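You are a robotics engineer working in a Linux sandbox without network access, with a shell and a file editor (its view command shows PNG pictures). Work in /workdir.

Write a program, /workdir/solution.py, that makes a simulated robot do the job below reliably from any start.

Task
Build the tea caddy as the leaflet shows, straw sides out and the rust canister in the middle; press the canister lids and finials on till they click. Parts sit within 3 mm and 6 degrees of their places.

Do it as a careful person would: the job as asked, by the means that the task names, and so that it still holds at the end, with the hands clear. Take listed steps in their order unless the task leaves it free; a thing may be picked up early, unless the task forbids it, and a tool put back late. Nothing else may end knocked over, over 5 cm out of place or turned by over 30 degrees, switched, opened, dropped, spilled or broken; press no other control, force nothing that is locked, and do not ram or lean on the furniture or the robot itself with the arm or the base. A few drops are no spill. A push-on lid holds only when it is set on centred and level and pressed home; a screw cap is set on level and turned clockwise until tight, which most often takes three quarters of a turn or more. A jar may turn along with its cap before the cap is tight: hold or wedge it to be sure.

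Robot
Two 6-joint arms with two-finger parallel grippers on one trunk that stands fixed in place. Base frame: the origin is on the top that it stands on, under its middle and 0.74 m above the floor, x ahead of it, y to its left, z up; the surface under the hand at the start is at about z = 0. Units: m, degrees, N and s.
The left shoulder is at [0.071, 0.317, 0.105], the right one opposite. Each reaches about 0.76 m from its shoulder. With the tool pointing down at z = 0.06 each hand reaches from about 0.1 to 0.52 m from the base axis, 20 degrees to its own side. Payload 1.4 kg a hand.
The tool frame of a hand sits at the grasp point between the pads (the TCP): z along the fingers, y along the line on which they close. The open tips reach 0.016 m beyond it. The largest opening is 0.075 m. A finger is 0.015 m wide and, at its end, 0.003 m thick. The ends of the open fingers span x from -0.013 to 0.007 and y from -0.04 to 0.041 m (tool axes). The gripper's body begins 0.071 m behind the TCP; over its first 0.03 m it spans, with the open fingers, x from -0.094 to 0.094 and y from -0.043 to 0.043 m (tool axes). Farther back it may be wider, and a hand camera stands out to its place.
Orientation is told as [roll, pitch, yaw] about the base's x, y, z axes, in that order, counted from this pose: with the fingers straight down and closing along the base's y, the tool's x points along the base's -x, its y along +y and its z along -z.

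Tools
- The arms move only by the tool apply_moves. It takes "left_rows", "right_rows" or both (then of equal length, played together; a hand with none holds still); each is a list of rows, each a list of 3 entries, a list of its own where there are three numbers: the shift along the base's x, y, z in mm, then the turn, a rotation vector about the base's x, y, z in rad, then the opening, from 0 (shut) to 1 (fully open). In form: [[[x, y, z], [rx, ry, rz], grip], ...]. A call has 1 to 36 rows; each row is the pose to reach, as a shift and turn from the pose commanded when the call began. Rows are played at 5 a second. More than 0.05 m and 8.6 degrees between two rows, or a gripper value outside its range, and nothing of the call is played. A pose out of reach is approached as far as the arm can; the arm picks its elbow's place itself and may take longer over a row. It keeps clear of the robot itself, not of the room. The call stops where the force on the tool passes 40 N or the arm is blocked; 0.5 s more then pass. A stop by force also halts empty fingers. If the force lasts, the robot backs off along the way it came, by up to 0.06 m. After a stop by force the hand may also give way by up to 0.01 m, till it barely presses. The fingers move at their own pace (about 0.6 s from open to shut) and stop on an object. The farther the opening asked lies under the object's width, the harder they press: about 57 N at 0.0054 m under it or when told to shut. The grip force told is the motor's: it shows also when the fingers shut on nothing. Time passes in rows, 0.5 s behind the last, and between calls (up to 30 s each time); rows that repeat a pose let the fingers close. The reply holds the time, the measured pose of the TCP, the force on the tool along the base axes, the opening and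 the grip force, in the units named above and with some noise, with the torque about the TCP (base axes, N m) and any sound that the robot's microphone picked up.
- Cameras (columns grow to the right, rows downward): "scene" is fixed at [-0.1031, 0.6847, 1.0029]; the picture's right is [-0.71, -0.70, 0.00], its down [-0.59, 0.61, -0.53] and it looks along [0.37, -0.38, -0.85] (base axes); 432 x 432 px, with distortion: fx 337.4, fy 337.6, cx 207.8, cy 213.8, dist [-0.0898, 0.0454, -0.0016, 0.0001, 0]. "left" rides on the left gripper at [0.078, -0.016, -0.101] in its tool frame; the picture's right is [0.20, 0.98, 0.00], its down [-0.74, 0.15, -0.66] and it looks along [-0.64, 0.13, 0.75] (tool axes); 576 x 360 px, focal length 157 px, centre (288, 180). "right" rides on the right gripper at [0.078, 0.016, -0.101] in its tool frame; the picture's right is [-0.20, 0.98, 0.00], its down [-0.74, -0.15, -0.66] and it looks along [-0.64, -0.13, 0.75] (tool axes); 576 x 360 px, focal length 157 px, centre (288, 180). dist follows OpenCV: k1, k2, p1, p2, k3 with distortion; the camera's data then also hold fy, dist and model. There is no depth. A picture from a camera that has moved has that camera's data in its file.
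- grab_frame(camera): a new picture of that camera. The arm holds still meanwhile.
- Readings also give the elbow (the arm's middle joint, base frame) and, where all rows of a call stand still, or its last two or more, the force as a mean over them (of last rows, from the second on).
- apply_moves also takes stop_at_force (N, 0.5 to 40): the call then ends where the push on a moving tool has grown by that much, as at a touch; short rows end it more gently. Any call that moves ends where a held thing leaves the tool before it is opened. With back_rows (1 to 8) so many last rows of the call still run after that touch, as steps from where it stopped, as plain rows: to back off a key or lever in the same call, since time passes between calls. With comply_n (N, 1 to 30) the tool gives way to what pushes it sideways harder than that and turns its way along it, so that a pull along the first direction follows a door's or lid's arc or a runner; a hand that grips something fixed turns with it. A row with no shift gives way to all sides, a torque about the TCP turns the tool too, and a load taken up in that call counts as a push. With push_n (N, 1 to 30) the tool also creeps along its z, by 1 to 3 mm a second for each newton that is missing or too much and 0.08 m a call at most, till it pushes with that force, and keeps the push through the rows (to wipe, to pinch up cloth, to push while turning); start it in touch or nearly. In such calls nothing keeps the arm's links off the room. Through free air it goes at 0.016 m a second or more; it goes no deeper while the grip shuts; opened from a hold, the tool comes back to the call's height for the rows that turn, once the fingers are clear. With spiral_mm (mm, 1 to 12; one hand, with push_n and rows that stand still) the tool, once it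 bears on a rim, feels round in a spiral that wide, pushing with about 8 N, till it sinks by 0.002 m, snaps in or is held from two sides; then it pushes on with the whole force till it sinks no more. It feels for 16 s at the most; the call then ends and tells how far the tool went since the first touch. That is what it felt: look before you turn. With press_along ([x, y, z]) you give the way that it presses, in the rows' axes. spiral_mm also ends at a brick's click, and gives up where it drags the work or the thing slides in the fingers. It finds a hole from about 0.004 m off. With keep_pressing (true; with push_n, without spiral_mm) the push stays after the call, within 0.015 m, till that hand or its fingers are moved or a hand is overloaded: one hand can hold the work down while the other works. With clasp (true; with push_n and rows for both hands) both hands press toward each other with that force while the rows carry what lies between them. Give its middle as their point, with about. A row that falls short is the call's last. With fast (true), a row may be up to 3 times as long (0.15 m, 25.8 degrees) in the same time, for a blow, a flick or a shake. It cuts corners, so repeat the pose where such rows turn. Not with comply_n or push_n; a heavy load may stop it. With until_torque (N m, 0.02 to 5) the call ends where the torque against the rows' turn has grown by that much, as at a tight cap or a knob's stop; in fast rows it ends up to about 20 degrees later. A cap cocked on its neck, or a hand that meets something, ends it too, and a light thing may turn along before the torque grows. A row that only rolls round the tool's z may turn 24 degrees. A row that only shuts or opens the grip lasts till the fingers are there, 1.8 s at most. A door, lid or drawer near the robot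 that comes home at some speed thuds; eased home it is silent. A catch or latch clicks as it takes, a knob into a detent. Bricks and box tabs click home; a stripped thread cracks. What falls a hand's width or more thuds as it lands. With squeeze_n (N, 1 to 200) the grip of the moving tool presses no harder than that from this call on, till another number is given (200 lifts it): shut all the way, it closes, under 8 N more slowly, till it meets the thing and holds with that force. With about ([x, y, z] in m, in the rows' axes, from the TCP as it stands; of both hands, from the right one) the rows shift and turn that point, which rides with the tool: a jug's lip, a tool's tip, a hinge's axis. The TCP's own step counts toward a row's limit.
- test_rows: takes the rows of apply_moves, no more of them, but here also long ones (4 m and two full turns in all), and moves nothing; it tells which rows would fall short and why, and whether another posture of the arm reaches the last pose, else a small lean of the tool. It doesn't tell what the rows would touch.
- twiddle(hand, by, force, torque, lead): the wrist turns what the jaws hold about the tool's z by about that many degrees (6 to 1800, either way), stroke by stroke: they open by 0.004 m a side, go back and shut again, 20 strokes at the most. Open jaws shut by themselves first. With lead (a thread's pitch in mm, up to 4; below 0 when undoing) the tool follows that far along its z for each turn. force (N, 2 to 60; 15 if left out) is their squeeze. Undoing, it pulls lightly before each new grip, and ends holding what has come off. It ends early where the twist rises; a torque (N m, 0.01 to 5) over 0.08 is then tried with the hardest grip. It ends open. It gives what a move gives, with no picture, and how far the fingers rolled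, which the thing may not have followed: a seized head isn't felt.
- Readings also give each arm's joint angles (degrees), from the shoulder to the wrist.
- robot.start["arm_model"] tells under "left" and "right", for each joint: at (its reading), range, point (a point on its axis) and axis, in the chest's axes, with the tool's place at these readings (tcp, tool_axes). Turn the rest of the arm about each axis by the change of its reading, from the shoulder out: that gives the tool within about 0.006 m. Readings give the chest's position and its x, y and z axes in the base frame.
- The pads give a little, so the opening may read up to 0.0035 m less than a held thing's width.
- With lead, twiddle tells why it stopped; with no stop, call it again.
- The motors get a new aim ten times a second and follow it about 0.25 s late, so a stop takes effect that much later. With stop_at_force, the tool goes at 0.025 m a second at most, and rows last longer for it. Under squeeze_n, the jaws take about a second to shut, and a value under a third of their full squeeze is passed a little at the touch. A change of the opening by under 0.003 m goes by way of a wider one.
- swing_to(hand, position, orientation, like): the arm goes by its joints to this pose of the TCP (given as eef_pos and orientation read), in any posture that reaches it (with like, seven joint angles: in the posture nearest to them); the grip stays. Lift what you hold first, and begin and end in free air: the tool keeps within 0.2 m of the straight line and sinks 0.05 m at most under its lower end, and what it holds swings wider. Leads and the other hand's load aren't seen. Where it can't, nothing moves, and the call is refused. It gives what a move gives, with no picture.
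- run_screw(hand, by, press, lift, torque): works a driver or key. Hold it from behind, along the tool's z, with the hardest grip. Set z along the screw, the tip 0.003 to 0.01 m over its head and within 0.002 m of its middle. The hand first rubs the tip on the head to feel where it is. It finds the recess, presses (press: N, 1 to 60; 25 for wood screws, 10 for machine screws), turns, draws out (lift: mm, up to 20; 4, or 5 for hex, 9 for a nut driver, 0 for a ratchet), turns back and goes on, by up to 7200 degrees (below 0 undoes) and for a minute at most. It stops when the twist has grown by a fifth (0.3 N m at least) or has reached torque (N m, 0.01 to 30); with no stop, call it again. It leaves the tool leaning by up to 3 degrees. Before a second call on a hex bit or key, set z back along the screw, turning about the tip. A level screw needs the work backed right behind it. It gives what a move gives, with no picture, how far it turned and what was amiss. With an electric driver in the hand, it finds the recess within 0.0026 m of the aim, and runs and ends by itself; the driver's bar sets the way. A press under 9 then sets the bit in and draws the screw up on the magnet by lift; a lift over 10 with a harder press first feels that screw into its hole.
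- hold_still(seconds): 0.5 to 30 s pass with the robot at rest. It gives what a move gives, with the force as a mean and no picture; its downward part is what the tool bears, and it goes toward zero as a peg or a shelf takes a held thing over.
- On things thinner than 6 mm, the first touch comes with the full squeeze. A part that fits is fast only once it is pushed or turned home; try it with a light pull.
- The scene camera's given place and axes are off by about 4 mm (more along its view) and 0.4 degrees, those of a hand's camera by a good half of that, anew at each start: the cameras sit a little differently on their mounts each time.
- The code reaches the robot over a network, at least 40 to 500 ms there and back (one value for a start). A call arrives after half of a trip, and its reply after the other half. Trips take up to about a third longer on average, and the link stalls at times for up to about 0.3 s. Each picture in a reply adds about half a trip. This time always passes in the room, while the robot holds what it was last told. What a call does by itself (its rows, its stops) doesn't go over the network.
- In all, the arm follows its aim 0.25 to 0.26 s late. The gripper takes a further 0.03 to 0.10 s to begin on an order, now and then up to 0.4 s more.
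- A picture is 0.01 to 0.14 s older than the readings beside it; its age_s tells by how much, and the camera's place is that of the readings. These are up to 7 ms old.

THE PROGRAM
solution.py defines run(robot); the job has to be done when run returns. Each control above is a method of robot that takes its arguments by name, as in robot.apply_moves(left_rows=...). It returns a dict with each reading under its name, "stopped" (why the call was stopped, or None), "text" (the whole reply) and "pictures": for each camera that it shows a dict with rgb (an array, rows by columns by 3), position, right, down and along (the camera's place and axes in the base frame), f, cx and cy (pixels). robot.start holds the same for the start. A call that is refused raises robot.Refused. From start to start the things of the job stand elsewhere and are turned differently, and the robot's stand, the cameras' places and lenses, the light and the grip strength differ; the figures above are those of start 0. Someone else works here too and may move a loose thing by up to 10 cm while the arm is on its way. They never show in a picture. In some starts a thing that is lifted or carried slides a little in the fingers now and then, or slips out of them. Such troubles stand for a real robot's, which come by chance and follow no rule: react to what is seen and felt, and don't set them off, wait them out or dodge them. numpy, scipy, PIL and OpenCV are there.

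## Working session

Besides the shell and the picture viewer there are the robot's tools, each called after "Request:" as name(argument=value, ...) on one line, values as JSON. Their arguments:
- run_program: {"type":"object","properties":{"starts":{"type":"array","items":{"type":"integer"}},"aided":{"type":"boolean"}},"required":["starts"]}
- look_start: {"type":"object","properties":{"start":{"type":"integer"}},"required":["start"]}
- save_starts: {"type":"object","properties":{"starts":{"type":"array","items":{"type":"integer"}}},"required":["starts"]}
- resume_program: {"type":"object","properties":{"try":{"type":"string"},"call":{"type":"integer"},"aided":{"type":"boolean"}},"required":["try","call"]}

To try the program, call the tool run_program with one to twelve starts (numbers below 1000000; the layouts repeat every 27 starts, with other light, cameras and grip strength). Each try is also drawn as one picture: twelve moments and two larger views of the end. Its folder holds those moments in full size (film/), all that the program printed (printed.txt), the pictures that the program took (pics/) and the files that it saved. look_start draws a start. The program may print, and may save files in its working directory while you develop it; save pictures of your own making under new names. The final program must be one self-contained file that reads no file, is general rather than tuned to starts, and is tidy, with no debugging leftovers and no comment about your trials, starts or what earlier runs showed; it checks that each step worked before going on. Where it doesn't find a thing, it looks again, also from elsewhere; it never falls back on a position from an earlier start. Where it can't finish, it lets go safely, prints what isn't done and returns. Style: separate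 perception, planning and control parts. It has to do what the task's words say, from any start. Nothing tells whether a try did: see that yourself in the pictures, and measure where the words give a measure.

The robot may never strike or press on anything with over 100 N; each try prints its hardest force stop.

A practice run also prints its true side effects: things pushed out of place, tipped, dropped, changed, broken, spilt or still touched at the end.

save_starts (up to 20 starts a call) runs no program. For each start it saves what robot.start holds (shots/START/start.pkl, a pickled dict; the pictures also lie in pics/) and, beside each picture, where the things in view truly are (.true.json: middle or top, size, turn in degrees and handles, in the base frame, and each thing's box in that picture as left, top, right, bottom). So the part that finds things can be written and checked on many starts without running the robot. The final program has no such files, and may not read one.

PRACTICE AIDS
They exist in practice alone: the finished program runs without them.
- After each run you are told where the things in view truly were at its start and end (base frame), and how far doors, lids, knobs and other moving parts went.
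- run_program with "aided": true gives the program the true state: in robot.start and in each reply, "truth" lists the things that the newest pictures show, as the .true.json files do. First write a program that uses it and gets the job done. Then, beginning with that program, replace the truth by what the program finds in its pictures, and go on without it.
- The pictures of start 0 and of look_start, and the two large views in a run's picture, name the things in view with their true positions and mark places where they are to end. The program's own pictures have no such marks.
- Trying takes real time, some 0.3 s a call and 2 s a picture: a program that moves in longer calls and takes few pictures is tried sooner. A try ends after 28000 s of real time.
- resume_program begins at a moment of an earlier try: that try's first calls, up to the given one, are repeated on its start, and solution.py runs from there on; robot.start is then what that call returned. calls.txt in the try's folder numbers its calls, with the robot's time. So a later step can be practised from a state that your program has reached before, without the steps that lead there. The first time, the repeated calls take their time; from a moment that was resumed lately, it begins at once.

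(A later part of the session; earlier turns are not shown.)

```bash
cd /workdir; cat src/c_kin.py src/d_see.py src/e_scene.py
```

```text
# =============================================================================
# Kinematics
# =============================================================================

JOINTS = [0, 1, 3, 4, 5, 6]


class Chain:
    """One arm's joints, from the robot's own model. All methods take stacks of poses or joint angles."""

    def __init__(self, start, side):
        model, chest = start["arm_model"][side], np.array(start["chest position"])
        self.rest = np.radians(model["at"])[JOINTS]
        self.low, self.high = np.radians(model["range"])[JOINTS].T
        self.points = np.array(model["point"])[JOINTS] + chest
        self.axes = unit(np.array(model["axis"])[JOINTS])
        self.tool = frame(Rotation.from_matrix(np.transpose(model["tool_axes"])).as_matrix(), model["tcp"] + chest)
        p, a = self.points, self.axes
        self.foot = p[0, :2]
        self.wrist = apply(inverse(self.tool), p[5] + a[5] * ((p[4] - p[5]) @ a[5]))
        self.links = [size(p[2] - p[1]), size(p[3] - p[2]), size(apply(self.tool, self.wrist) - p[3])]
        self.shoulder = size(p[1, :2] - self.foot), p[1, 2]
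        self.zero = self._bends(self.tool[None])[0][0]
        probes = self.forward(self.rest + 0.02 * np.eye(6))[0]
        self.sense = np.sign(np.diag(wrap(self._bends(probes)[0] - self.zero)))

    def forward(self, angles):
        """The tool's poses, and the points and axes of the joints."""
        angles = np.atleast_2d(angles)
        pose = np.tile(np.eye(4), (len(angles), 1, 1))
        points, axes = [], []
        for point, axis, angle in zip(self.points, self.axes, (angles - self.rest).T):
            points.append(pose[:, :3, :3] @ point + pose[:, :3, 3])
            axes.append(pose[:, :3, :3] @ axis)
            k = np.zeros((4, 4))
            k[:3, :3], k[:3, 3] = skew(axis), np.cross(point, axis)
            pose = pose @ (np.eye(4) + np.sin(angle)[:, None, None] * k + (1 - np.cos(angle))[:, None, None] * (k @ k))
        return pose @ self.tool, np.stack(points, 1), np.stack(axes, 1)

    def _bends(self, poses):
        """The joints' geometric angles, and how far the arm is from fully stretched."""
        x, z = poses[:, :3, 0], poses[:, :3, 2]
        wrist = poses[:, :3, :3] @ self.wrist + poses[:, :3, 3]
        offset = wrist[:, :2] - self.foot
        swing = np.arctan2(offset[:, 1], offset[:, 0])
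        out = np.c_[np.cos(swing), np.sin(swing), np.zeros(len(poses))]
        across = np.cross((0, 0, 1), out)
        pitch = np.arctan2((z * out).sum(1), -z[:, 2])
        sway = np.arcsin(np.clip((z * across).sum(1), -1, 1))
        hinge = unit(np.cross(across, z))
        roll = np.arctan2((np.cross(hinge, x) * z).sum(1), (hinge * x).sum(1))
        upper, fore, last = self.links
        r = np.linalg.norm(offset, axis=1) - last * np.sin(pitch) - self.shoulder[0]
        h = wrist[:, 2] + last * np.cos(pitch) - self.shoulder[1]
        cosine = (r * r + h * h - upper ** 2 - fore ** 2) / (2 * upper * fore)
        elbow = np.arccos(np.clip(cosine, -1, 1))
        lift = np.arctan2(h, r) + np.arctan2(fore * np.sin(elbow), upper + fore * np.cos(elbow))
        return np.c_[swing, lift, elbow, pitch - lift + elbow, sway, roll], np.where(cosine < 1, elbow - 0.3, -cosine)

    def solve(self, poses):
        """The joint angles for these poses, and their least distance from a joint's end."""
        bends, stretch = self._bends(np.reshape(poses, (-1, 4, 4)))
        middle = (self.low + self.high) / 2
        angles = middle + wrap(self.rest + self.sense * (bends - self.zero) - middle)
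        return angles, np.minimum(self.slack(angles), stretch)

    def slack(self, angles):
        return np.minimum(angles - self.low, self.high - angles).min(-1)


# =============================================================================
# Perception: pictures, and how well a shape's edges lie on them
# =============================================================================

def sample(image, pixels):
    flat = pixels.reshape(len(pixels), -1, 2).astype(np.float32)
    values = cv2.remap(image, flat[..., 0], flat[..., 1], cv2.INTER_LINEAR, borderMode=cv2.BORDER_REPLICATE)
    return values.reshape(pixels.shape[:-1] + image.shape[2:])


def tint_of(rgb):
    """Red against blue and green against both, whatever the brightness; and the brightness, weighed less."""
    red, green, blue = np.moveaxis(rgb, -1, 0)
    warm, leafy, total = red - blue, 2 * green - red - blue, red + green + blue + 12
    scale = np.hypot(warm, leafy) + 0.25 * total
    return np.stack([warm / scale, leafy / scale, 0.2 * np.log(total)], -1)


class Picture:
    """A hand camera's picture, balanced so that the table is grey, with that hand's reading."""

    def __init__(self, shot, hand):
        self.hand, self.reading = hand, hand.reading
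        self.focal, self.middle = shot["f"], np.array([shot["cx"], shot["cy"]]) - 0.5
        rgb = shot["rgb"].astype(np.float32)
        pixels = rgb[::4, ::4].reshape(-1, 3)
        shares = pixels / (pixels.sum(1, keepdims=True) + 1e-6)
        shares, grey = shares[(pixels.sum(1) > 150) & (pixels.max(1) < 235)], hand.grey
        for width in (0.09, 0.05, 0.025, 0.015):
            close = shares[np.linalg.norm(shares - grey, axis=1) < width]
            grey = np.median(close, axis=0) if len(close) > 300 else grey
        self.grey, self.image = grey, rgb / (3 * grey).astype(np.float32)
        self.tint = tint_of(self.image)
        self.extent = np.array(rgb.shape[1::-1])

    def project(self, points):
        return points[..., :2] / np.maximum(points[..., 2:], 1e-3) * self.focal + self.middle

    def rays(self, pixels):
        return unit(np.concatenate([(pixels - self.middle) / self.focal, np.ones(pixels.shape[:-1] + (1,))], -1))

    def shows(self, points, border=3):
        pixels = self.project(points)
        return (points[..., 2] > 0.02) & (pixels > border).all(-1) & (pixels < self.extent - 1 - border).all(-1)

    def likeness(self, stuffs):
        """How much each pixel looks like one of these stuffs, from 0 to 1."""
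        depth = np.linalg.norm(self.tint[..., :2], axis=-1)
        if PAPER in stuffs:
            light = self.image.mean(-1)
            table = np.median(light[(depth < 0.1) & (light > 70)])
            return np.clip((light - table) / (min(1.6 * table, 245) - table) * 3 - 1.5, 0, 1)
        nearest = (self.tint[..., :2] @ unit(TINTS[list(stuffs), :2]).T.astype(np.float32)).max(-1) / (depth + 1e-6)
        return np.clip((depth - 0.12) / 0.1, 0, 1) * np.clip((nearest - 0.88) / 0.08, 0, 1)


class Outline:
    """Points on the edges of one thing that a camera should see, with the stuff on either side."""

    def __init__(self, picture, camera, placed, index, spacing=2.5):
        pose, shape = placed[index]
        view = inverse(camera) @ pose
        eye = inverse(view)[:3, 3]
        edges = [(*edge, np.full(len(edge[0]), number)) for number, solid in enumerate(shape.solids) if solid.traced
                 for edge in solid.edges(eye, spacing * max(size(solid.centre - eye), 0.1) / picture.focal)]
        points, tangents, solids = (np.concatenate(column) for column in zip(*edges))
        spots = apply(view, points)
        pixels = picture.project(spots)
        runs = picture.project(apply(view, points + 1e-4 * tangents)) - pixels
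        keep = picture.shows(spots) & (np.linalg.norm(runs, axis=1) * spots[:, 2] > 2.5e-5 * picture.focal)
        points, solids, spots, pixels, runs = (a[keep] for a in (points, solids, spots, pixels, runs))
        normals = unit(runs[:, ::-1] * (-1, 1))
        rays = picture.rays(np.concatenate([pixels + k * normals for k in (0, -0.8, 0.8)])) @ camera[:3, :3].T
        depth, stuff, facing, owner = (a.reshape(3, len(points), *a.shape[1:]) for a in cast(camera[:3, 3], rays, placed))
        reach, own = np.linalg.norm(spots, axis=1), owner[1:] == index
        keep = (depth[0] > reach - 1.2 * MM) & own.any(0) & (own | (depth[1:] > reach - 2 * MM)).all(0)
        keep &= (stuff[1] != stuff[2]) | ((facing[1] * facing[2]).sum(1) < 0.7) | (abs(depth[1] - depth[2]) > 6 * MM)
        self.picture, self.points, self.normals, self.solids = picture, points[keep], normals[keep], solids[keep]
        self.stuffs, self.outward = stuff[1:, keep], (own[0] * 1.0 - own[1])[keep]
        self.change = TINTS[self.stuffs[1]] - TINTS[self.stuffs[0]]
        self.bold = np.linalg.norm(self.change, axis=1) > 0.15

    def __len__(self):
        return len(self.points)

    def slopes(self, view):
        """How far each point moves across its edge, in pixels, for a step in the thing's own axes."""
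        spots = apply(view, self.points)
        pull = np.c_[self.normals, -(self.normals * spots[:, :2]).sum(1) / spots[:, 2]]
        pull = pull * (self.picture.focal / spots[:, 2:]) @ view[:3, :3]
        return np.c_[pull, np.cross(self.points, pull)]

    def match(self, view, reach):
        """Looks across each edge for a step of the right colours: how far off it lies, and how clear it is."""
        picture, normals = self.picture, self.normals[:, None]
        span = np.ceil(np.max(reach)) + 2.5
        offsets = np.arange(-span, span + 0.1, 0.5)
        line = picture.project(apply(view, self.points))[:, None] + offsets[:, None] * normals
        colours = sum(sample(picture.image, line + k * normals[..., ::-1] * (1, -1)) for k in (-1, 0, 1)) / 3
        steps = colours[:, 2:] - colours[:, :-2]
        strength = np.sqrt(steps.mean(-1) ** 2 + 3 * steps.var(-1))
        before, here, after, offsets = strength[:, 2:-4], strength[:, 3:-3], strength[:, 4:-2], offsets[4:-4]
        tints = tint_of(colours)
        change, wanted = tints[:, 8:] - tints[:, :-8], self.change[:, None]
        fits = np.where(self.bold[:, None],
                        np.clip(2 * (change * wanted).sum(-1) / ((wanted ** 2).sum(-1) + 1e-6), 0, 1),
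                        0.7 * np.clip(1.3 - 3 * np.linalg.norm(change[..., :2], axis=-1), 0, 1))
        far = offsets / np.reshape(reach, (-1, 1))
        score = (here >= before) * (here > after) * here / (here + 8) * fits * np.exp(-far ** 2 / 2) * (abs(far) < 1.2)
        best = np.arange(len(score)), score.argmax(1)
        a, b, c = before[best], here[best], after[best]
        clear = score[best] * (score[best] > 0.12)
        return (offsets[best[1]] + 0.25 * (a - c) / np.minimum(a - 2 * b + c, -1e-6)) * (clear > 0), clear

    def contrast(self, views, width):
        """For many views at once: how well the colours on both sides of the edges agree, from 0 to about 1."""
        chosen = np.flatnonzero(self.bold)
        chosen = chosen[::1 + len(chosen) // 120]
        spots = self.points[chosen] @ views[:, :3, :3].transpose(0, 2, 1) + views[:, None, :3, 3]
        pixels, side, wanted = self.picture.project(spots), width * self.normals[chosen], self.change[chosen]
        change = sample(self.picture.tint, pixels + side) - sample(self.picture.tint, pixels - side)
        square = (wanted ** 2).sum(1)
        astray = abs(change[..., 0] * wanted[:, 1] - change[..., 1] * wanted[:, 0]) / square
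        return (np.clip((change * wanted).sum(-1) / square, -0.5, 0.8) - np.clip(astray - 0.2, 0, 0.4)).mean(1) / 0.8

    def blur(self, view, doubt):
        """How far off, in pixels, the edges may be for this covariance of the thing's pose."""
        slopes = self.slopes(view)
        return float(np.sqrt(np.percentile((slopes @ doubt * slopes).sum(1), 80)))

    def fit(self, view, doubt, step, reaches):
        """Draws the outline onto the picture. Gives the step, the information gained and the share of edges met."""
        for reach in reaches:
            now = view @ stepped(step)
            offsets, clear = self.match(now, reach)
            slopes = np.c_[self.slopes(now), self.outward]
            misses, offsets = offsets, offsets + slopes[:, :6] @ step
            for tolerance in (reach, 0.5 * reach, 0.3 * reach):
                weights = clear / (1 + (misses / tolerance) ** 2) / (EDGE_NOISE ** 2 * (1 + len(self) / 40))
                normal, pull = slopes.T @ (slopes * weights[:, None]), slopes.T @ (weights * offsets)
                swell = normal[6] / (normal[6, 6] + EDGE_SWELL ** -2)
                information = (normal - np.outer(swell, normal[6]))[:6, :6]
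                step = doubt @ np.linalg.solve(information @ doubt + np.eye(6), (pull - swell * pull[6])[:6])
                grown = pull[6] / (normal[6, 6] + EDGE_SWELL ** -2) - swell[:6] @ step
                misses = offsets - slopes @ np.r_[step, grown]
        return step, information, float(((clear > 0.15) & (abs(misses) < 0.9))[self.bold].mean())


EDGE_NOISE, EDGE_SWELL = 0.4, 0.2


def stepped(steps):
    """The poses that steps in a thing's own axes lead to."""
    steps = np.asarray(steps)
    poses = np.zeros(steps.shape[:-1] + (4, 4))
    poses[..., :3, :3] = Rotation.from_rotvec(steps[..., 3:]).as_matrix()
    poses[..., :3, 3], poses[..., 3, 3] = steps[..., :3], 1
    return poses


def grope(sights, doubt, blur, count=500):
    """Searches, by narrowing random draws, for the step that lays (outline, view) pairs best on their pictures."""
    draws = np.random.default_rng(0)
    root, best, spread = np.linalg.cholesky(doubt), np.zeros(6), 1.3 * np.eye(6)
    for width in np.geomspace(np.clip(blur / 2, 2, 7), 1.5, 4):
        tries = best + np.vstack([np.zeros(6), draws.normal(size=(count, 6)) @ spread.T])
        poses = stepped(tries @ root.T)
        scores = np.average([outline.contrast(view @ poses, width) for outline, view in sights], axis=0,
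                            weights=[np.sqrt(outline.bold.sum()) for outline, _ in sights])
        order = np.argsort(0.002 * (tries ** 2).sum(1) - scores)
        best, around = tries[order[0]], tries[order[1:20]] - tries[order[0]]
        spread, count = np.linalg.cholesky(around.T @ around / 25 + 1e-6 * np.eye(6)), 250
    return root @ best, float(scores[order[0]])


# =============================================================================
# Perception: where everything is, as one Kalman filter over the things and the arms' errors
# =============================================================================

def spreads(level, height, tilt, yaw):
    """Standard deviations of a pose, given in mm and degrees."""
    return np.array([level * MM, level * MM, height * MM, tilt * DEG, tilt * DEG, yaw * DEG])


class Thing:
    """A shape with a place: on the table, on another thing or in a hand."""

    def __init__(self, kind=None, local=np.eye(4), parent=None):
        self.kind, self.shape, self.local, self.parent = kind, kind and kind.shape, local, parent
        self.slot, self.seen = None, None

    @property
    def pose(self):
        return self.parent.pose @ self.local if self.parent else self.local

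    def sway(self, count):
        """How the filter's errors move this thing, told about the origin."""
        slopes = self.parent.sway(count) if self.parent else np.zeros((6, count))
        if self.slot:
            slopes[:, self.slot] += in_axes(self.pose)
        return slopes

    def correct(self, step):
        self.local = self.local @ stepped(step)


class Hand:
    """Where a hand truly is: its reading, put right for the joints' offsets, sag and play and for the base's lean."""
    OFFSET, SAG, PLAY, BASE, STRAY = (slice(6 * i, 6 * i + 6) for i in range(5))
    MASSES = 1.3, 1.0, 0.45, 0.4, 0.7
    STRAY_SPREAD = spreads(0.6, 0.6, 0.13, 0.15)

    def __init__(self, start, side):
        self.side, self.chain, self.slot, self.grey = side, Chain(start, side), None, np.full(3, 1 / 3)
        self.values = np.zeros(30)
        self.values[self.SAG] = np.array([0, 0.04, 0.06, 0.27, 0.55, 0.3]) * DEG
        self.values[self.PLAY] = np.array([-0.1, 0, 0, 0, -0.02, -0.04]) * DEG
        self.spread = np.r_[np.array([1, 1.2, 1.2, 2.5, 2.5, 2.5]) * DEG, np.array([0.01, 0.03, 0.06, 0.15, 0.3, 0.4]) * DEG,
                            np.full(6, 0.05 * DEG), spreads(4, 3, 0.8, 0.3), self.STRAY_SPREAD]
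        self.reading, self.gripper = (self.chain.rest, np.zeros(6), OPEN), Thing(parent=self)
        self.take(self.read(start))
        shot = start["pictures"][side]
        lens = frame(Rotation.from_matrix(np.transpose([shot["right"], shot["down"], shot["along"]])).as_matrix(),
                     shot["position"])
        self.camera = Thing(None, inverse(self.told) @ lens, self)

    def read(self, reply):
        """The joint angles, the side of its play that each joint lies on, and the opening."""
        turned = Rotation.from_euler("xyz", reply[self.side + "_orientation"], degrees=True).as_matrix()
        angles = self.chain.solve(frame(turned @ FINGERS_DOWN, reply[self.side + "_eef_pos"]))[0][0]
        sides = np.clip(self.reading[1] + (angles - self.reading[0]) / (0.2 * DEG), -1, 1)
        return angles, sides, reply[self.side + "_gripper_width"]

    def take(self, reading):
        self.reading = reading
        self.angles, self.sides, self.width = reading
        self.gripper.shape = gripper(self.width / MM)
        self.told, self.load = self.chain.forward(self.angles)[0][0], self.loads(self.angles)[0]
        self.correct(0)

    def loads(self, angles):
        """The torque of gravity on each joint."""
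        tools, points, axes = self.chain.forward(angles)
        centres = np.concatenate([(points[:, 1:5] + points[:, 2:6]) / 2, (tools @ (0.008, 0, -0.09, 1))[:, None, :3]], 1)
        moments = np.cross(centres[:, None] - points[:, :, None], np.outer(self.MASSES, (0, 0, -9.8)))
        return (np.einsum("njmk,njk->njm", moments, axes) * np.triu(np.ones((6, 5)), -1)).sum(2)

    def bias(self, load):
        return self.values[self.OFFSET] + self.values[self.SAG] * load + self.values[self.PLAY] * self.sides

    def angles_for(self, poses):
        """The readings at which the hand truly has these poses, and how far they keep from the joints' ends."""
        poses = np.reshape(poses, (-1, 4, 4)).copy()
        poses[:, :3, :3] = turn(-self.values[self.STRAY][3:]) @ poses[:, :3, :3]
        poses[:, :3, 3] -= self.values[self.STRAY][:3]
        angles, margin = self.chain.solve(inverse(self.base) @ poses)
        angles = angles - self.bias(self.loads(angles))
        return angles, np.minimum(margin, self.chain.slack(angles))

    def poses_at(self, angles):
        """The true poses of the tool and places of the joints at these readings."""
        angles = np.atleast_2d(angles)
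        tools, points, _ = self.chain.forward(angles + self.bias(self.loads(angles)))
        tools = self.base @ tools
        tools[:, :3, 3] += self.values[self.STRAY][:3]
        return tools, apply(self.base, points)

    def correct(self, step):
        self.values = self.values + step
        self.base = nudged(upright(*self.chain.foot), self.values[self.BASE]) @ upright(*-self.chain.foot)
        tool, points, axes = (a[0] for a in self.chain.forward(self.angles + self.bias(self.load)))
        self.pose = nudged(self.base @ tool, self.values[self.STRAY])
        points, axes = apply(self.base, points), axes @ self.base[:3, :3].T
        screws = np.vstack([np.cross(points, axes).T, axes.T])
        self.slopes = np.hstack([screws, screws * self.load, screws * self.sides,
                                 pivot(np.r_[self.chain.foot, 0]), pivot(self.pose[:3, 3])])

    def sway(self, count):
        slopes = np.zeros((6, count))
        slopes[:, self.slot] = self.slopes
        return slopes


class Scene:
    def __init__(self, start):
        self.doubt, self.members, self.things, self.walls = np.zeros((0, 0)), [], [], []
        self.hands = {side: Hand(start, side) for side in ("left", "right")}
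        self.distrust_hands()

    def distrust_hands(self):
        for hand in self.hands.values():
            self.restart(hand, np.diag(hand.spread ** 2))
            self.restart(hand.camera, np.diag(spreads(2, 2, 0.3, 0.3) ** 2))

    def restart(self, member, doubt):
        """Forgets what is known of a member's error, and gives it this covariance."""
        if member.slot is None:
            member.slot = slice(len(self.doubt), len(self.doubt) + len(doubt))
            self.doubt = np.pad(self.doubt, (0, len(doubt)))
            self.members.append(member)
        self.doubt[member.slot], self.doubt[:, member.slot] = 0, 0
        self.doubt[member.slot, member.slot] = doubt

    def put(self, thing, pose, spread, parent=None, axes=np.eye(4)):
        """Takes the thing to be at this pose, with these deviations along the given axes, and to ride on parent."""
        thing.parent, thing.local = parent, inverse(parent.pose) @ pose if parent else pose
        self.restart(thing, in_own_axes(inverse(axes) @ pose, spread))
        if thing not in self.things:
            self.things.append(thing)
        return thing

    def loosen(self, thing, spread, axes=np.eye(4)):
        """Allows for the thing having shifted by about this much."""
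        self.doubt[thing.slot, thing.slot] += in_own_axes(inverse(axes) @ thing.pose, spread)

    def follow(self, hand, reading):
        """Takes a hand's new reading. The error that its model leaves fades as the joints turn."""
        kept = np.exp(-size(reading[0] - hand.angles) / 0.5)
        stray = np.arange(len(self.doubt))[hand.slot][hand.STRAY]
        self.doubt[stray] *= kept
        self.doubt[:, stray] *= kept
        self.doubt[stray, stray] += (1 - kept ** 2) * hand.STRAY_SPREAD ** 2
        hand.values[hand.STRAY] *= kept
        hand.take(reading)

    def bodies(self, picture):
        return self.things + [picture.hand.gripper]

    def outline(self, picture, thing):
        bodies = self.bodies(picture)
        return Outline(picture, picture.hand.camera.pose, [(b.pose, b.shape) for b in bodies], bodies.index(thing))

    def observe(self, picture, things=None):
        """Fits things to a picture, the largest first, and notes in each thing's `seen` whether it was there."""
        self.follow(picture.hand, picture.reading)
        lens = inverse(picture.hand.camera.pose)
        spots = {thing: apply(lens @ thing.pose, thing.shape.centre) for thing in things or self.things}
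        for thing in sorted(spots, key=lambda t: -t.shape.radius / size(spots[t])):
            large = thing.shape.radius / size(spots[thing]) * picture.focal
            thing.seen = self.fit(picture, thing) if large > 4 and picture.shows(spots[thing], -large) else None
        self.locate(picture)

    def locate(self, picture):
        """Notes in a picture where its camera and its own gripper were."""
        self.follow(picture.hand, picture.reading)
        picture.camera, picture.own = picture.hand.camera.pose, [(picture.hand.pose, picture.hand.gripper.shape)]

    def fit(self, picture, thing):
        """Whether the thing is about where it is thought to be; None if too little of it is in view."""
        camera, count = picture.hand.camera, len(self.doubt)
        outline, view = self.outline(picture, thing), inverse(camera.pose) @ thing.pose
        if outline.bold.sum() < 8:
            return None
        slopes = np.linalg.solve(in_axes(thing.pose), thing.sway(count) - camera.sway(count))
        linked = self.doubt @ slopes.T
        doubt = slopes @ linked + 1e-12 * np.eye(6)
        step, blur = np.zeros(6), outline.blur(view, doubt)
        if blur > 2.5:
            step = grope([(outline, view)], doubt, blur)[0]
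            bodies = self.bodies(picture)
            placed = [(b.pose, b.shape) for b in bodies[:-1]]
            moved = thing.pose @ inverse(view @ stepped(step))
            placed += [(moved @ inverse(camera.pose) @ b.pose, b.shape) for b in bodies[-1:]]
            outline = Outline(picture, moved, placed, bodies.index(thing))
            if outline.bold.sum() < 8:
                return None
        reaches = np.minimum((4, 3, 2, 1.5), max(1.5, 1 + 2.5 * blur))
        step, information, share = outline.fit(view, doubt, step, reaches)
        pull = np.linalg.solve(doubt, step)
        thing.last = dict(share=share, contrast=outline.contrast((view @ stepped(step))[None], 2)[0], chi=step @ pull,
                          blur=blur, n=int(outline.bold.sum()), outline=outline)
        if share < 0.45 or thing.last["contrast"] < 0.3 or step @ pull > 40:
            return False
        self.doubt -= linked @ np.linalg.solve(information @ doubt + np.eye(6), information @ linked.T)
        self.doubt = (self.doubt + self.doubt.T) / 2
        errors = linked @ pull
        for member in self.members:
            member.correct(errors[member.slot])
        return True
```

```bash
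cd /workdir; cat src/f_find.py src/g_room.py
```

```text
# =============================================================================
# Perception: finding things whose place is not known
# =============================================================================

def in_own_axes(pose, spread):
    """The covariance, in a pose's own axes, of these deviations along the base's axes."""
    axes = np.kron(np.eye(2), pose[:3, :3])
    return axes.T @ np.diag(spread ** 2) @ axes


class Search:
    """Looks for shapes in pictures, leaving out the pixels that known things account for."""

    def __init__(self, pictures, known=(), low=(-0.05, -0.45), high=(0.85, 0.9)):
        self.low, self.span, self.placed, self.views = np.array(low), np.subtract(high, low), [], []
        for picture in pictures:
            grid = np.stack(np.meshgrid(*(np.arange(0.5, n, 2) for n in picture.extent)), -1)
            rays = picture.rays(grid).reshape(-1, 3) @ picture.camera[:3, :3].T
            self.views.append((picture, rays, (picture.image.sum(-1) > 43).astype(np.float32)))
            self.mask(self.views[-1], picture.own)
        self.account_for([(thing.pose, thing.shape) for thing in known])

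    @staticmethod
    def mask(view, placed):
        picture, rays, free = view
        hidden = (cast(picture.camera[:3, 3], rays, placed)[3] >= 0).reshape(picture.extent[::-1] // 2).astype(np.uint8)
        hidden = cv2.resize(hidden, tuple(picture.extent), interpolation=cv2.INTER_NEAREST)
        free[cv2.dilate(hidden, np.ones((3, 3))) > 0] = 0

    def account_for(self, placed):
        self.placed += placed
        for view in self.views:
            self.mask(view, placed)

    def plan(self, images, height, cell):
        """What the pictures agree on in a level plane, seen from above."""
        total, weight, cells = 0, 0, np.ceil(self.span / cell).astype(int)
        x, y = np.meshgrid(*(low + cell * np.arange(n, dtype=np.float32) for low, n in zip(self.low, cells)))
        plane = np.array([[cell, 0, self.low[0]], [0, cell, self.low[1]], [0, 0, height], [0, 0, 1]])
        for (picture, _, free), image in zip(self.views, images):
            lens = np.array([[picture.focal, 0, picture.middle[0]], [0, picture.focal, picture.middle[1]], [0, 0, 1]])
            warped = cv2.warpPerspective(np.dstack([image * free, free]), lens @ inverse(picture.camera)[:3] @ plane,
                                         tuple(cells), flags=cv2.INTER_LINEAR | cv2.WARP_INVERSE_MAP)
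            offsets = [np.float32(c - eye) for c, eye in zip((x, y, height), picture.camera[:3, 3])]
            ahead = sum(offset * float(axis) for offset, axis in zip(offsets, picture.camera[:3, 2]))
            near = (ahead > 0.02) * 0.09 / np.maximum(sum(offset ** 2 for offset in offsets), 0.04)
            total, weight = total + near * warped[..., 0], weight + near * warped[..., 1]
        return (total / (weight + 0.1)).astype(np.float32)

    def guesses(self, shape, rest, count, floor=0.0):
        """The poses where the shape's cross-sections best match what is seen, with their scores."""
        cell = max(0.0025, shape.radius / 40)
        images = [picture.likeness(rest.stuffs or {solid.stuff for solid in shape.solids}) for picture, _, _ in self.views]
        plans = [self.plan(images, floor + level, cell) for level in rest.levels]
        reach = int((shape.radius + size(apply(rest.pose, shape.centre)[:2])) / cell + 5)
        grid = np.stack(np.meshgrid(*[np.arange(-reach, reach + 1) * cell] * 2), -1)
        scores = np.zeros((len(rest.yaws), *plans[0].shape), np.float32)
        for score, yaw in zip(scores, rest.yaws):
            for level, plan in zip(rest.levels, plans):
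                local = apply(inverse(upright(yaw=yaw) @ rest.pose), np.dstack([grid, np.full(grid.shape[:2], level)]))
                distance = np.min([solid.distance(local) for solid in shape.solids], 0) / cell
                inside, around = distance < 0.45, (distance > 1.6) & (distance < 4.4)
                kernel = (inside / inside.sum() - around / around.sum()) / len(plans)
                score += cv2.filter2D(plan, -1, kernel.astype(np.float32), borderType=cv2.BORDER_CONSTANT)
        best, yaws, found = scores.max(0), scores.argmax(0), []
        while len(found) < count and best.max() > 0.1:
            row, column = np.unravel_index(best.argmax(), best.shape)
            place = self.low + cell * np.array([column, row])
            found.append((float(best.max()), upright(*place, floor, rest.yaws[yaws[row, column]]) @ rest.pose))
            cv2.circle(best, (int(column), int(row)), int(np.clip(0.6 * shape.radius, 0.012, 0.04) / cell), 0, -1)
        return found

    def test(self, shape, pose, spread):
        """Settles a guess on the nearest pictures. Gives how well its edges show there, and the better pose."""
        sights = []
        for picture, _, _ in sorted(self.views, key=lambda view: size(view[0].camera[:3, 3] - pose[:3, 3])):
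            view = inverse(picture.camera) @ pose
            spot = apply(view, shape.centre)
            if len(sights) < 5 and picture.shows(spot, -0.5 * shape.radius / size(spot) * picture.focal):
                outline = Outline(picture, picture.camera, [(pose, shape)] + self.placed + picture.own, 0)
                sights += [(outline, view)] if outline.bold.sum() >= 8 else []
        if len(sights) < min(2, len(self.views)):
            return 0.0, pose
        doubt = in_own_axes(pose, spread)
        step, score = grope(sights, doubt, max(outline.blur(view, doubt) for outline, view in sights), 300)
        return score, pose @ stepped(step)

    def candidates(self, kind, rests, count, floor=0.0):
        """Tested guesses for a kind of thing, as (score, kind, pose)."""
        found, radius = [], kind.shape.radius
        for rest in rests:
            twist = min(np.diff(rest.yaws)[0] / DEG, 0.4 / radius) if len(rest.yaws) > 1 else 0.1
            for _, guess in self.guesses(kind.shape, rest, count + 3, floor):
                score, pose = self.test(kind.shape, guess, spreads(radius / MM / 25 + 2.5, 0.5, 0.3, twist))
                found.append((score, kind, pose))
        return found

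    def share_out(self, wanted):
        """Finds the wanted kinds (one entry for each thing), which compete for what is seen. Gives (kind, pose) pairs."""
        wanted, found = list(wanted), []
        for least, fallen in ((0.62, False), (0.55, True), (0.42, True)):
            tested = [candidate for kind in dict.fromkeys(wanted) for candidate in
                      self.candidates(kind, kind.rests if fallen else kind.rests[:1], wanted.count(kind))]
            self.tested = tested
            for score, kind, pose in sorted(tested, key=lambda candidate: -candidate[0]):
                if score > least * kind.clarity and kind in wanted and not overlaps(pose, kind.shape, self.placed):
                    wanted.remove(kind)
                    found.append((kind, pose))
                    self.scores = getattr(self, "scores", []) + [score]
                    self.account_for([(pose, kind.shape)])
        return found


def room_around(pose, shape, placed):
    """The least distance between a shape and others."""
    points, least = apply(pose, shape.balls[:, :3]), 1.0
    for other_pose, other in placed:
        if size(apply(pose, shape.centre) - apply(other_pose, other.centre)) < shape.radius + other.radius + 0.06:
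            local = apply(inverse(other_pose), points)
            least = min(least, *((solid.distance(local) - shape.balls[:, 3]).min() for solid in other.hull))
    return least


def overlaps(pose, shape, placed):
    return room_around(pose, shape, placed) < -8 * MM


def wall_beyond(pictures, start):
    """Follows the table along the x axis of a pose to where it turns dark. Gives the pose there, or None."""
    steps = np.arange(0, 0.6, 0.005)
    points, total, count = apply(start, [[(x, y, 0) for y in np.linspace(-0.1, 0.1, 9)] for x in steps]), 0, 0
    for picture in pictures:
        spots = apply(inverse(picture.camera), points)
        rays = unit(points - picture.camera[:3, 3]).reshape(-1, 3)
        free = picture.shows(spots) & (cast(picture.camera[:3, 3], rays, picture.own)[3] < 0).reshape(len(steps), -1)
        total, count = total + (free * sample(picture.image, picture.project(spots)).mean(-1)).sum(1), count + free.sum(1)
    light = total / np.maximum(count, 1)
    lit = np.flatnonzero(light > 0.6 * np.percentile(light, 90))
    if len(lit) and (count[lit[-1]:] > 0).sum() > 8:
        return start @ upright(steps[lit[-1]])
    return None


# =============================================================================
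# Planning: keeping clear of things on the way
# =============================================================================

def hand_balls(side, width):
    """Balls (x, y, z, radius) in the tool's axes that fill the hand, opened to this width, and its camera."""
    half, balls = width / MM / 2, []
    levels, *columns = np.transpose(FINGER)
    for z in (14.8, 12, 8, 4, 0, -5, -10, -16, -23, -30, -38, -46, -55):
        back, front, thick = (np.interp(z, levels, column) for column in columns)
        radius, count = thick / 2, min(6, 1 + int(np.ceil((front - back - thick) / max(thick, 4))))
        balls += [(x, way * (half + radius), z, radius + max(0, -z / 25))
                  for x in np.linspace(back + radius, front - radius, count) for way in (1, -1)]
    span = max(30, half + 12)
    balls += [(x, y, -78, 22) for x in (-80, -56, -32, -8) for y in np.linspace(-span, span, 4)]
    lens = -1 if side == "left" else 1
    balls += [(-44, 0, -115, 38), (-44, 0, -160, 42), (87, 18 * lens, -111, 21), (55, 12 * lens, -124, 18), (20, 0, -128, 20)]
    return np.array(balls) * MM


class Room:
    """What one arm has to keep clear of, as things stand now."""
    MARGIN = 0.015

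    def __init__(self, scene, hand, width, load=None, without=(), extra=()):
        self.hand, self.balls = hand, hand_balls(hand.side, width)
        self.tips = (self.balls[:, 2] > -0.012).sum()
        if load:
            cargo = load.shape.balls
            self.balls = np.vstack([self.balls, np.c_[apply(load.local, cargo[:, :3]), cargo[:, 3]]])
        self.placed = [(thing.pose, thing.shape) for thing in scene.things if thing is not load and thing not in without]
        self.placed += [(np.eye(4), MAST), *scene.walls, *extra] + [(upright(*h.chain.foot), FOOT) for h in scene.hands.values()]
        self.placed += [(h.pose, OTHER_HAND) for h in scene.hands.values() if h is not hand]

    def clearance(self, angles):
        """The least distance of the arm from anything, for each set of joint angles; far is told as 0.03."""
        tools, joints = self.hand.poses_at(angles)
        links = [joints[:, a] + share * (joints[:, b] - joints[:, a])
                 for a, b, shares in ((1, 2, (0.5, 0.75)), (2, 3, (0, 0.25, 0.5, 0.75, 1)), (3, 4, (1,))) for share in shares]
        points = np.concatenate([self.balls[:, :3] @ tools[:, :3, :3].transpose(0, 2, 1) + tools[:, None, :3, 3],
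                                 np.stack(links, 1)], 1).reshape(-1, 3)
        radii = np.tile(np.r_[self.balls[:, 3], np.full(len(links), 0.04)], len(tools))
        leeway = np.tile(0.006 * (np.arange(len(radii) // len(tools)) < self.tips), len(tools))
        least = np.minimum(points[:, 2] - radii + leeway, 0.03)
        for pose, shape in self.placed:
            offsets = points - apply(pose, shape.centre)
            close = np.flatnonzero(np.einsum("ij,ij->i", offsets, offsets) < (shape.radius + radii + 0.03) ** 2)
            local = apply(inverse(pose), points[close])
            for solid in shape.hull if len(close) else ():
                least[close] = np.minimum(least[close], solid.distance(local) - radii[close])
        return least.reshape(len(tools), -1).min(1)

    def lofted(self, angles, height):
        """The posture with the tool raised to this height, leant outward and drawn in no more than it has to be."""
        pose = self.hand.poses_at(angles)[0][0]
        if pose[2, 3] >= height:
            return angles
        out = np.r_[unit(pose[:2, 3] - self.hand.chain.foot), 0]
        ways = sorted(itertools.product(range(0, 65, 5), range(0, 200, 20)), key=lambda way: way[0] + way[1] / 2)
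        poses = [nudged(pose, np.r_[-out * inward * MM, np.cross(out, (0, 0, lean * DEG))]) for lean, inward in ways]
        postures, margins = self.hand.angles_for(raised(np.array(poses), height - pose[2, 3]))
        enough = min(2 * DEG, self.hand.chain.slack(angles) - 0.5 * DEG)
        return postures[np.argmax(margins > enough)] if margins.max() > enough else angles

    def shortfall(self, corners):
        """By how much a way through these postures comes too close to things; near its ends less room is asked."""
        path = joined(self.hand, corners, 0.012, 4 * DEG)
        room, places = self.clearance(path), self.hand.poses_at(path)[0][:, :3, 3]
        ends = [min(room[i], 0.004) - 0.001 + 0.2 * np.linalg.norm(places - places[i], axis=1) for i in (0, -1)]
        return (np.minimum(self.MARGIN, np.minimum(*ends)) - room).max()

    def way_to(self, goal):
        """The postures to pass through on a clear way from where the arm is, or None."""
        start, best = self.hand.angles, (0.008, None)
        heights = (0, 0.11, 0.15, 0.19, 0.24, 0.3)
        ups, downs = ([self.lofted(end, height) for height in heights] for end in (start, goal))
        ways = [[start, ups[i], downs[j], goal] for i, j in
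                sorted(itertools.product(range(6), repeat=2), key=lambda pair: sum(pair) + 2 * abs(pair[0] - pair[1]))]
        ways += [[start, ups[i], ups[j], np.r_[ups[j][0], DRAWN_IN, ups[j][5]], np.r_[downs[j][0], DRAWN_IN, downs[j][5]],
                  downs[j], downs[k], goal] for i, j, k in ((3, 3, 3), (1, 3, 1), (0, 0, 0), (1, 4, 3), (3, 4, 1), (2, 5, 2))]
        tried = set()
        for way in ways:
            way = [b for a, b in zip([None] + way, way) if a is None or size(a - b) > 1e-6]
            if np.array(way).tobytes() not in tried:
                tried.add(np.array(way).tobytes())
                best = min(best, (self.shortfall(way), way), key=lambda found: found[0])
                if best[0] <= 0:
                    break
        return best[1]


DRAWN_IN = np.array([-25, 95, 75, 90]) * DEG


def joined(hand, corners, length, angle):
    """Postures along straight lines between joint angles, so close that the tool moves and turns at most so much."""
    path = [corners[0]]
    for start, end in zip(corners, corners[1:]):
        tools = hand.chain.forward(np.linspace(start, end, 9))[0]
        shifts = np.linalg.norm(np.diff(tools[:, :3, 3], axis=0), axis=1)
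        turns = Rotation.from_matrix(tools[1:, :3, :3] @ tools[:-1, :3, :3].transpose(0, 2, 1)).magnitude()
        count = int(np.ceil(8 * max(shifts.max() / length, turns.max() / angle, 0.01)))
        path += list(np.linspace(start, end, count + 1)[1:])


def straight(start, end, length, angle=3 * DEG):
    """Poses along a straight line, without its start."""
    step = gap(start, end)
    count = int(np.ceil(max(size(step[:3]) / length, size(step[3:]) / angle, 0.01)))
    return np.array([nudged(start, step * (i + 1) / count) for i in range(count)])
```

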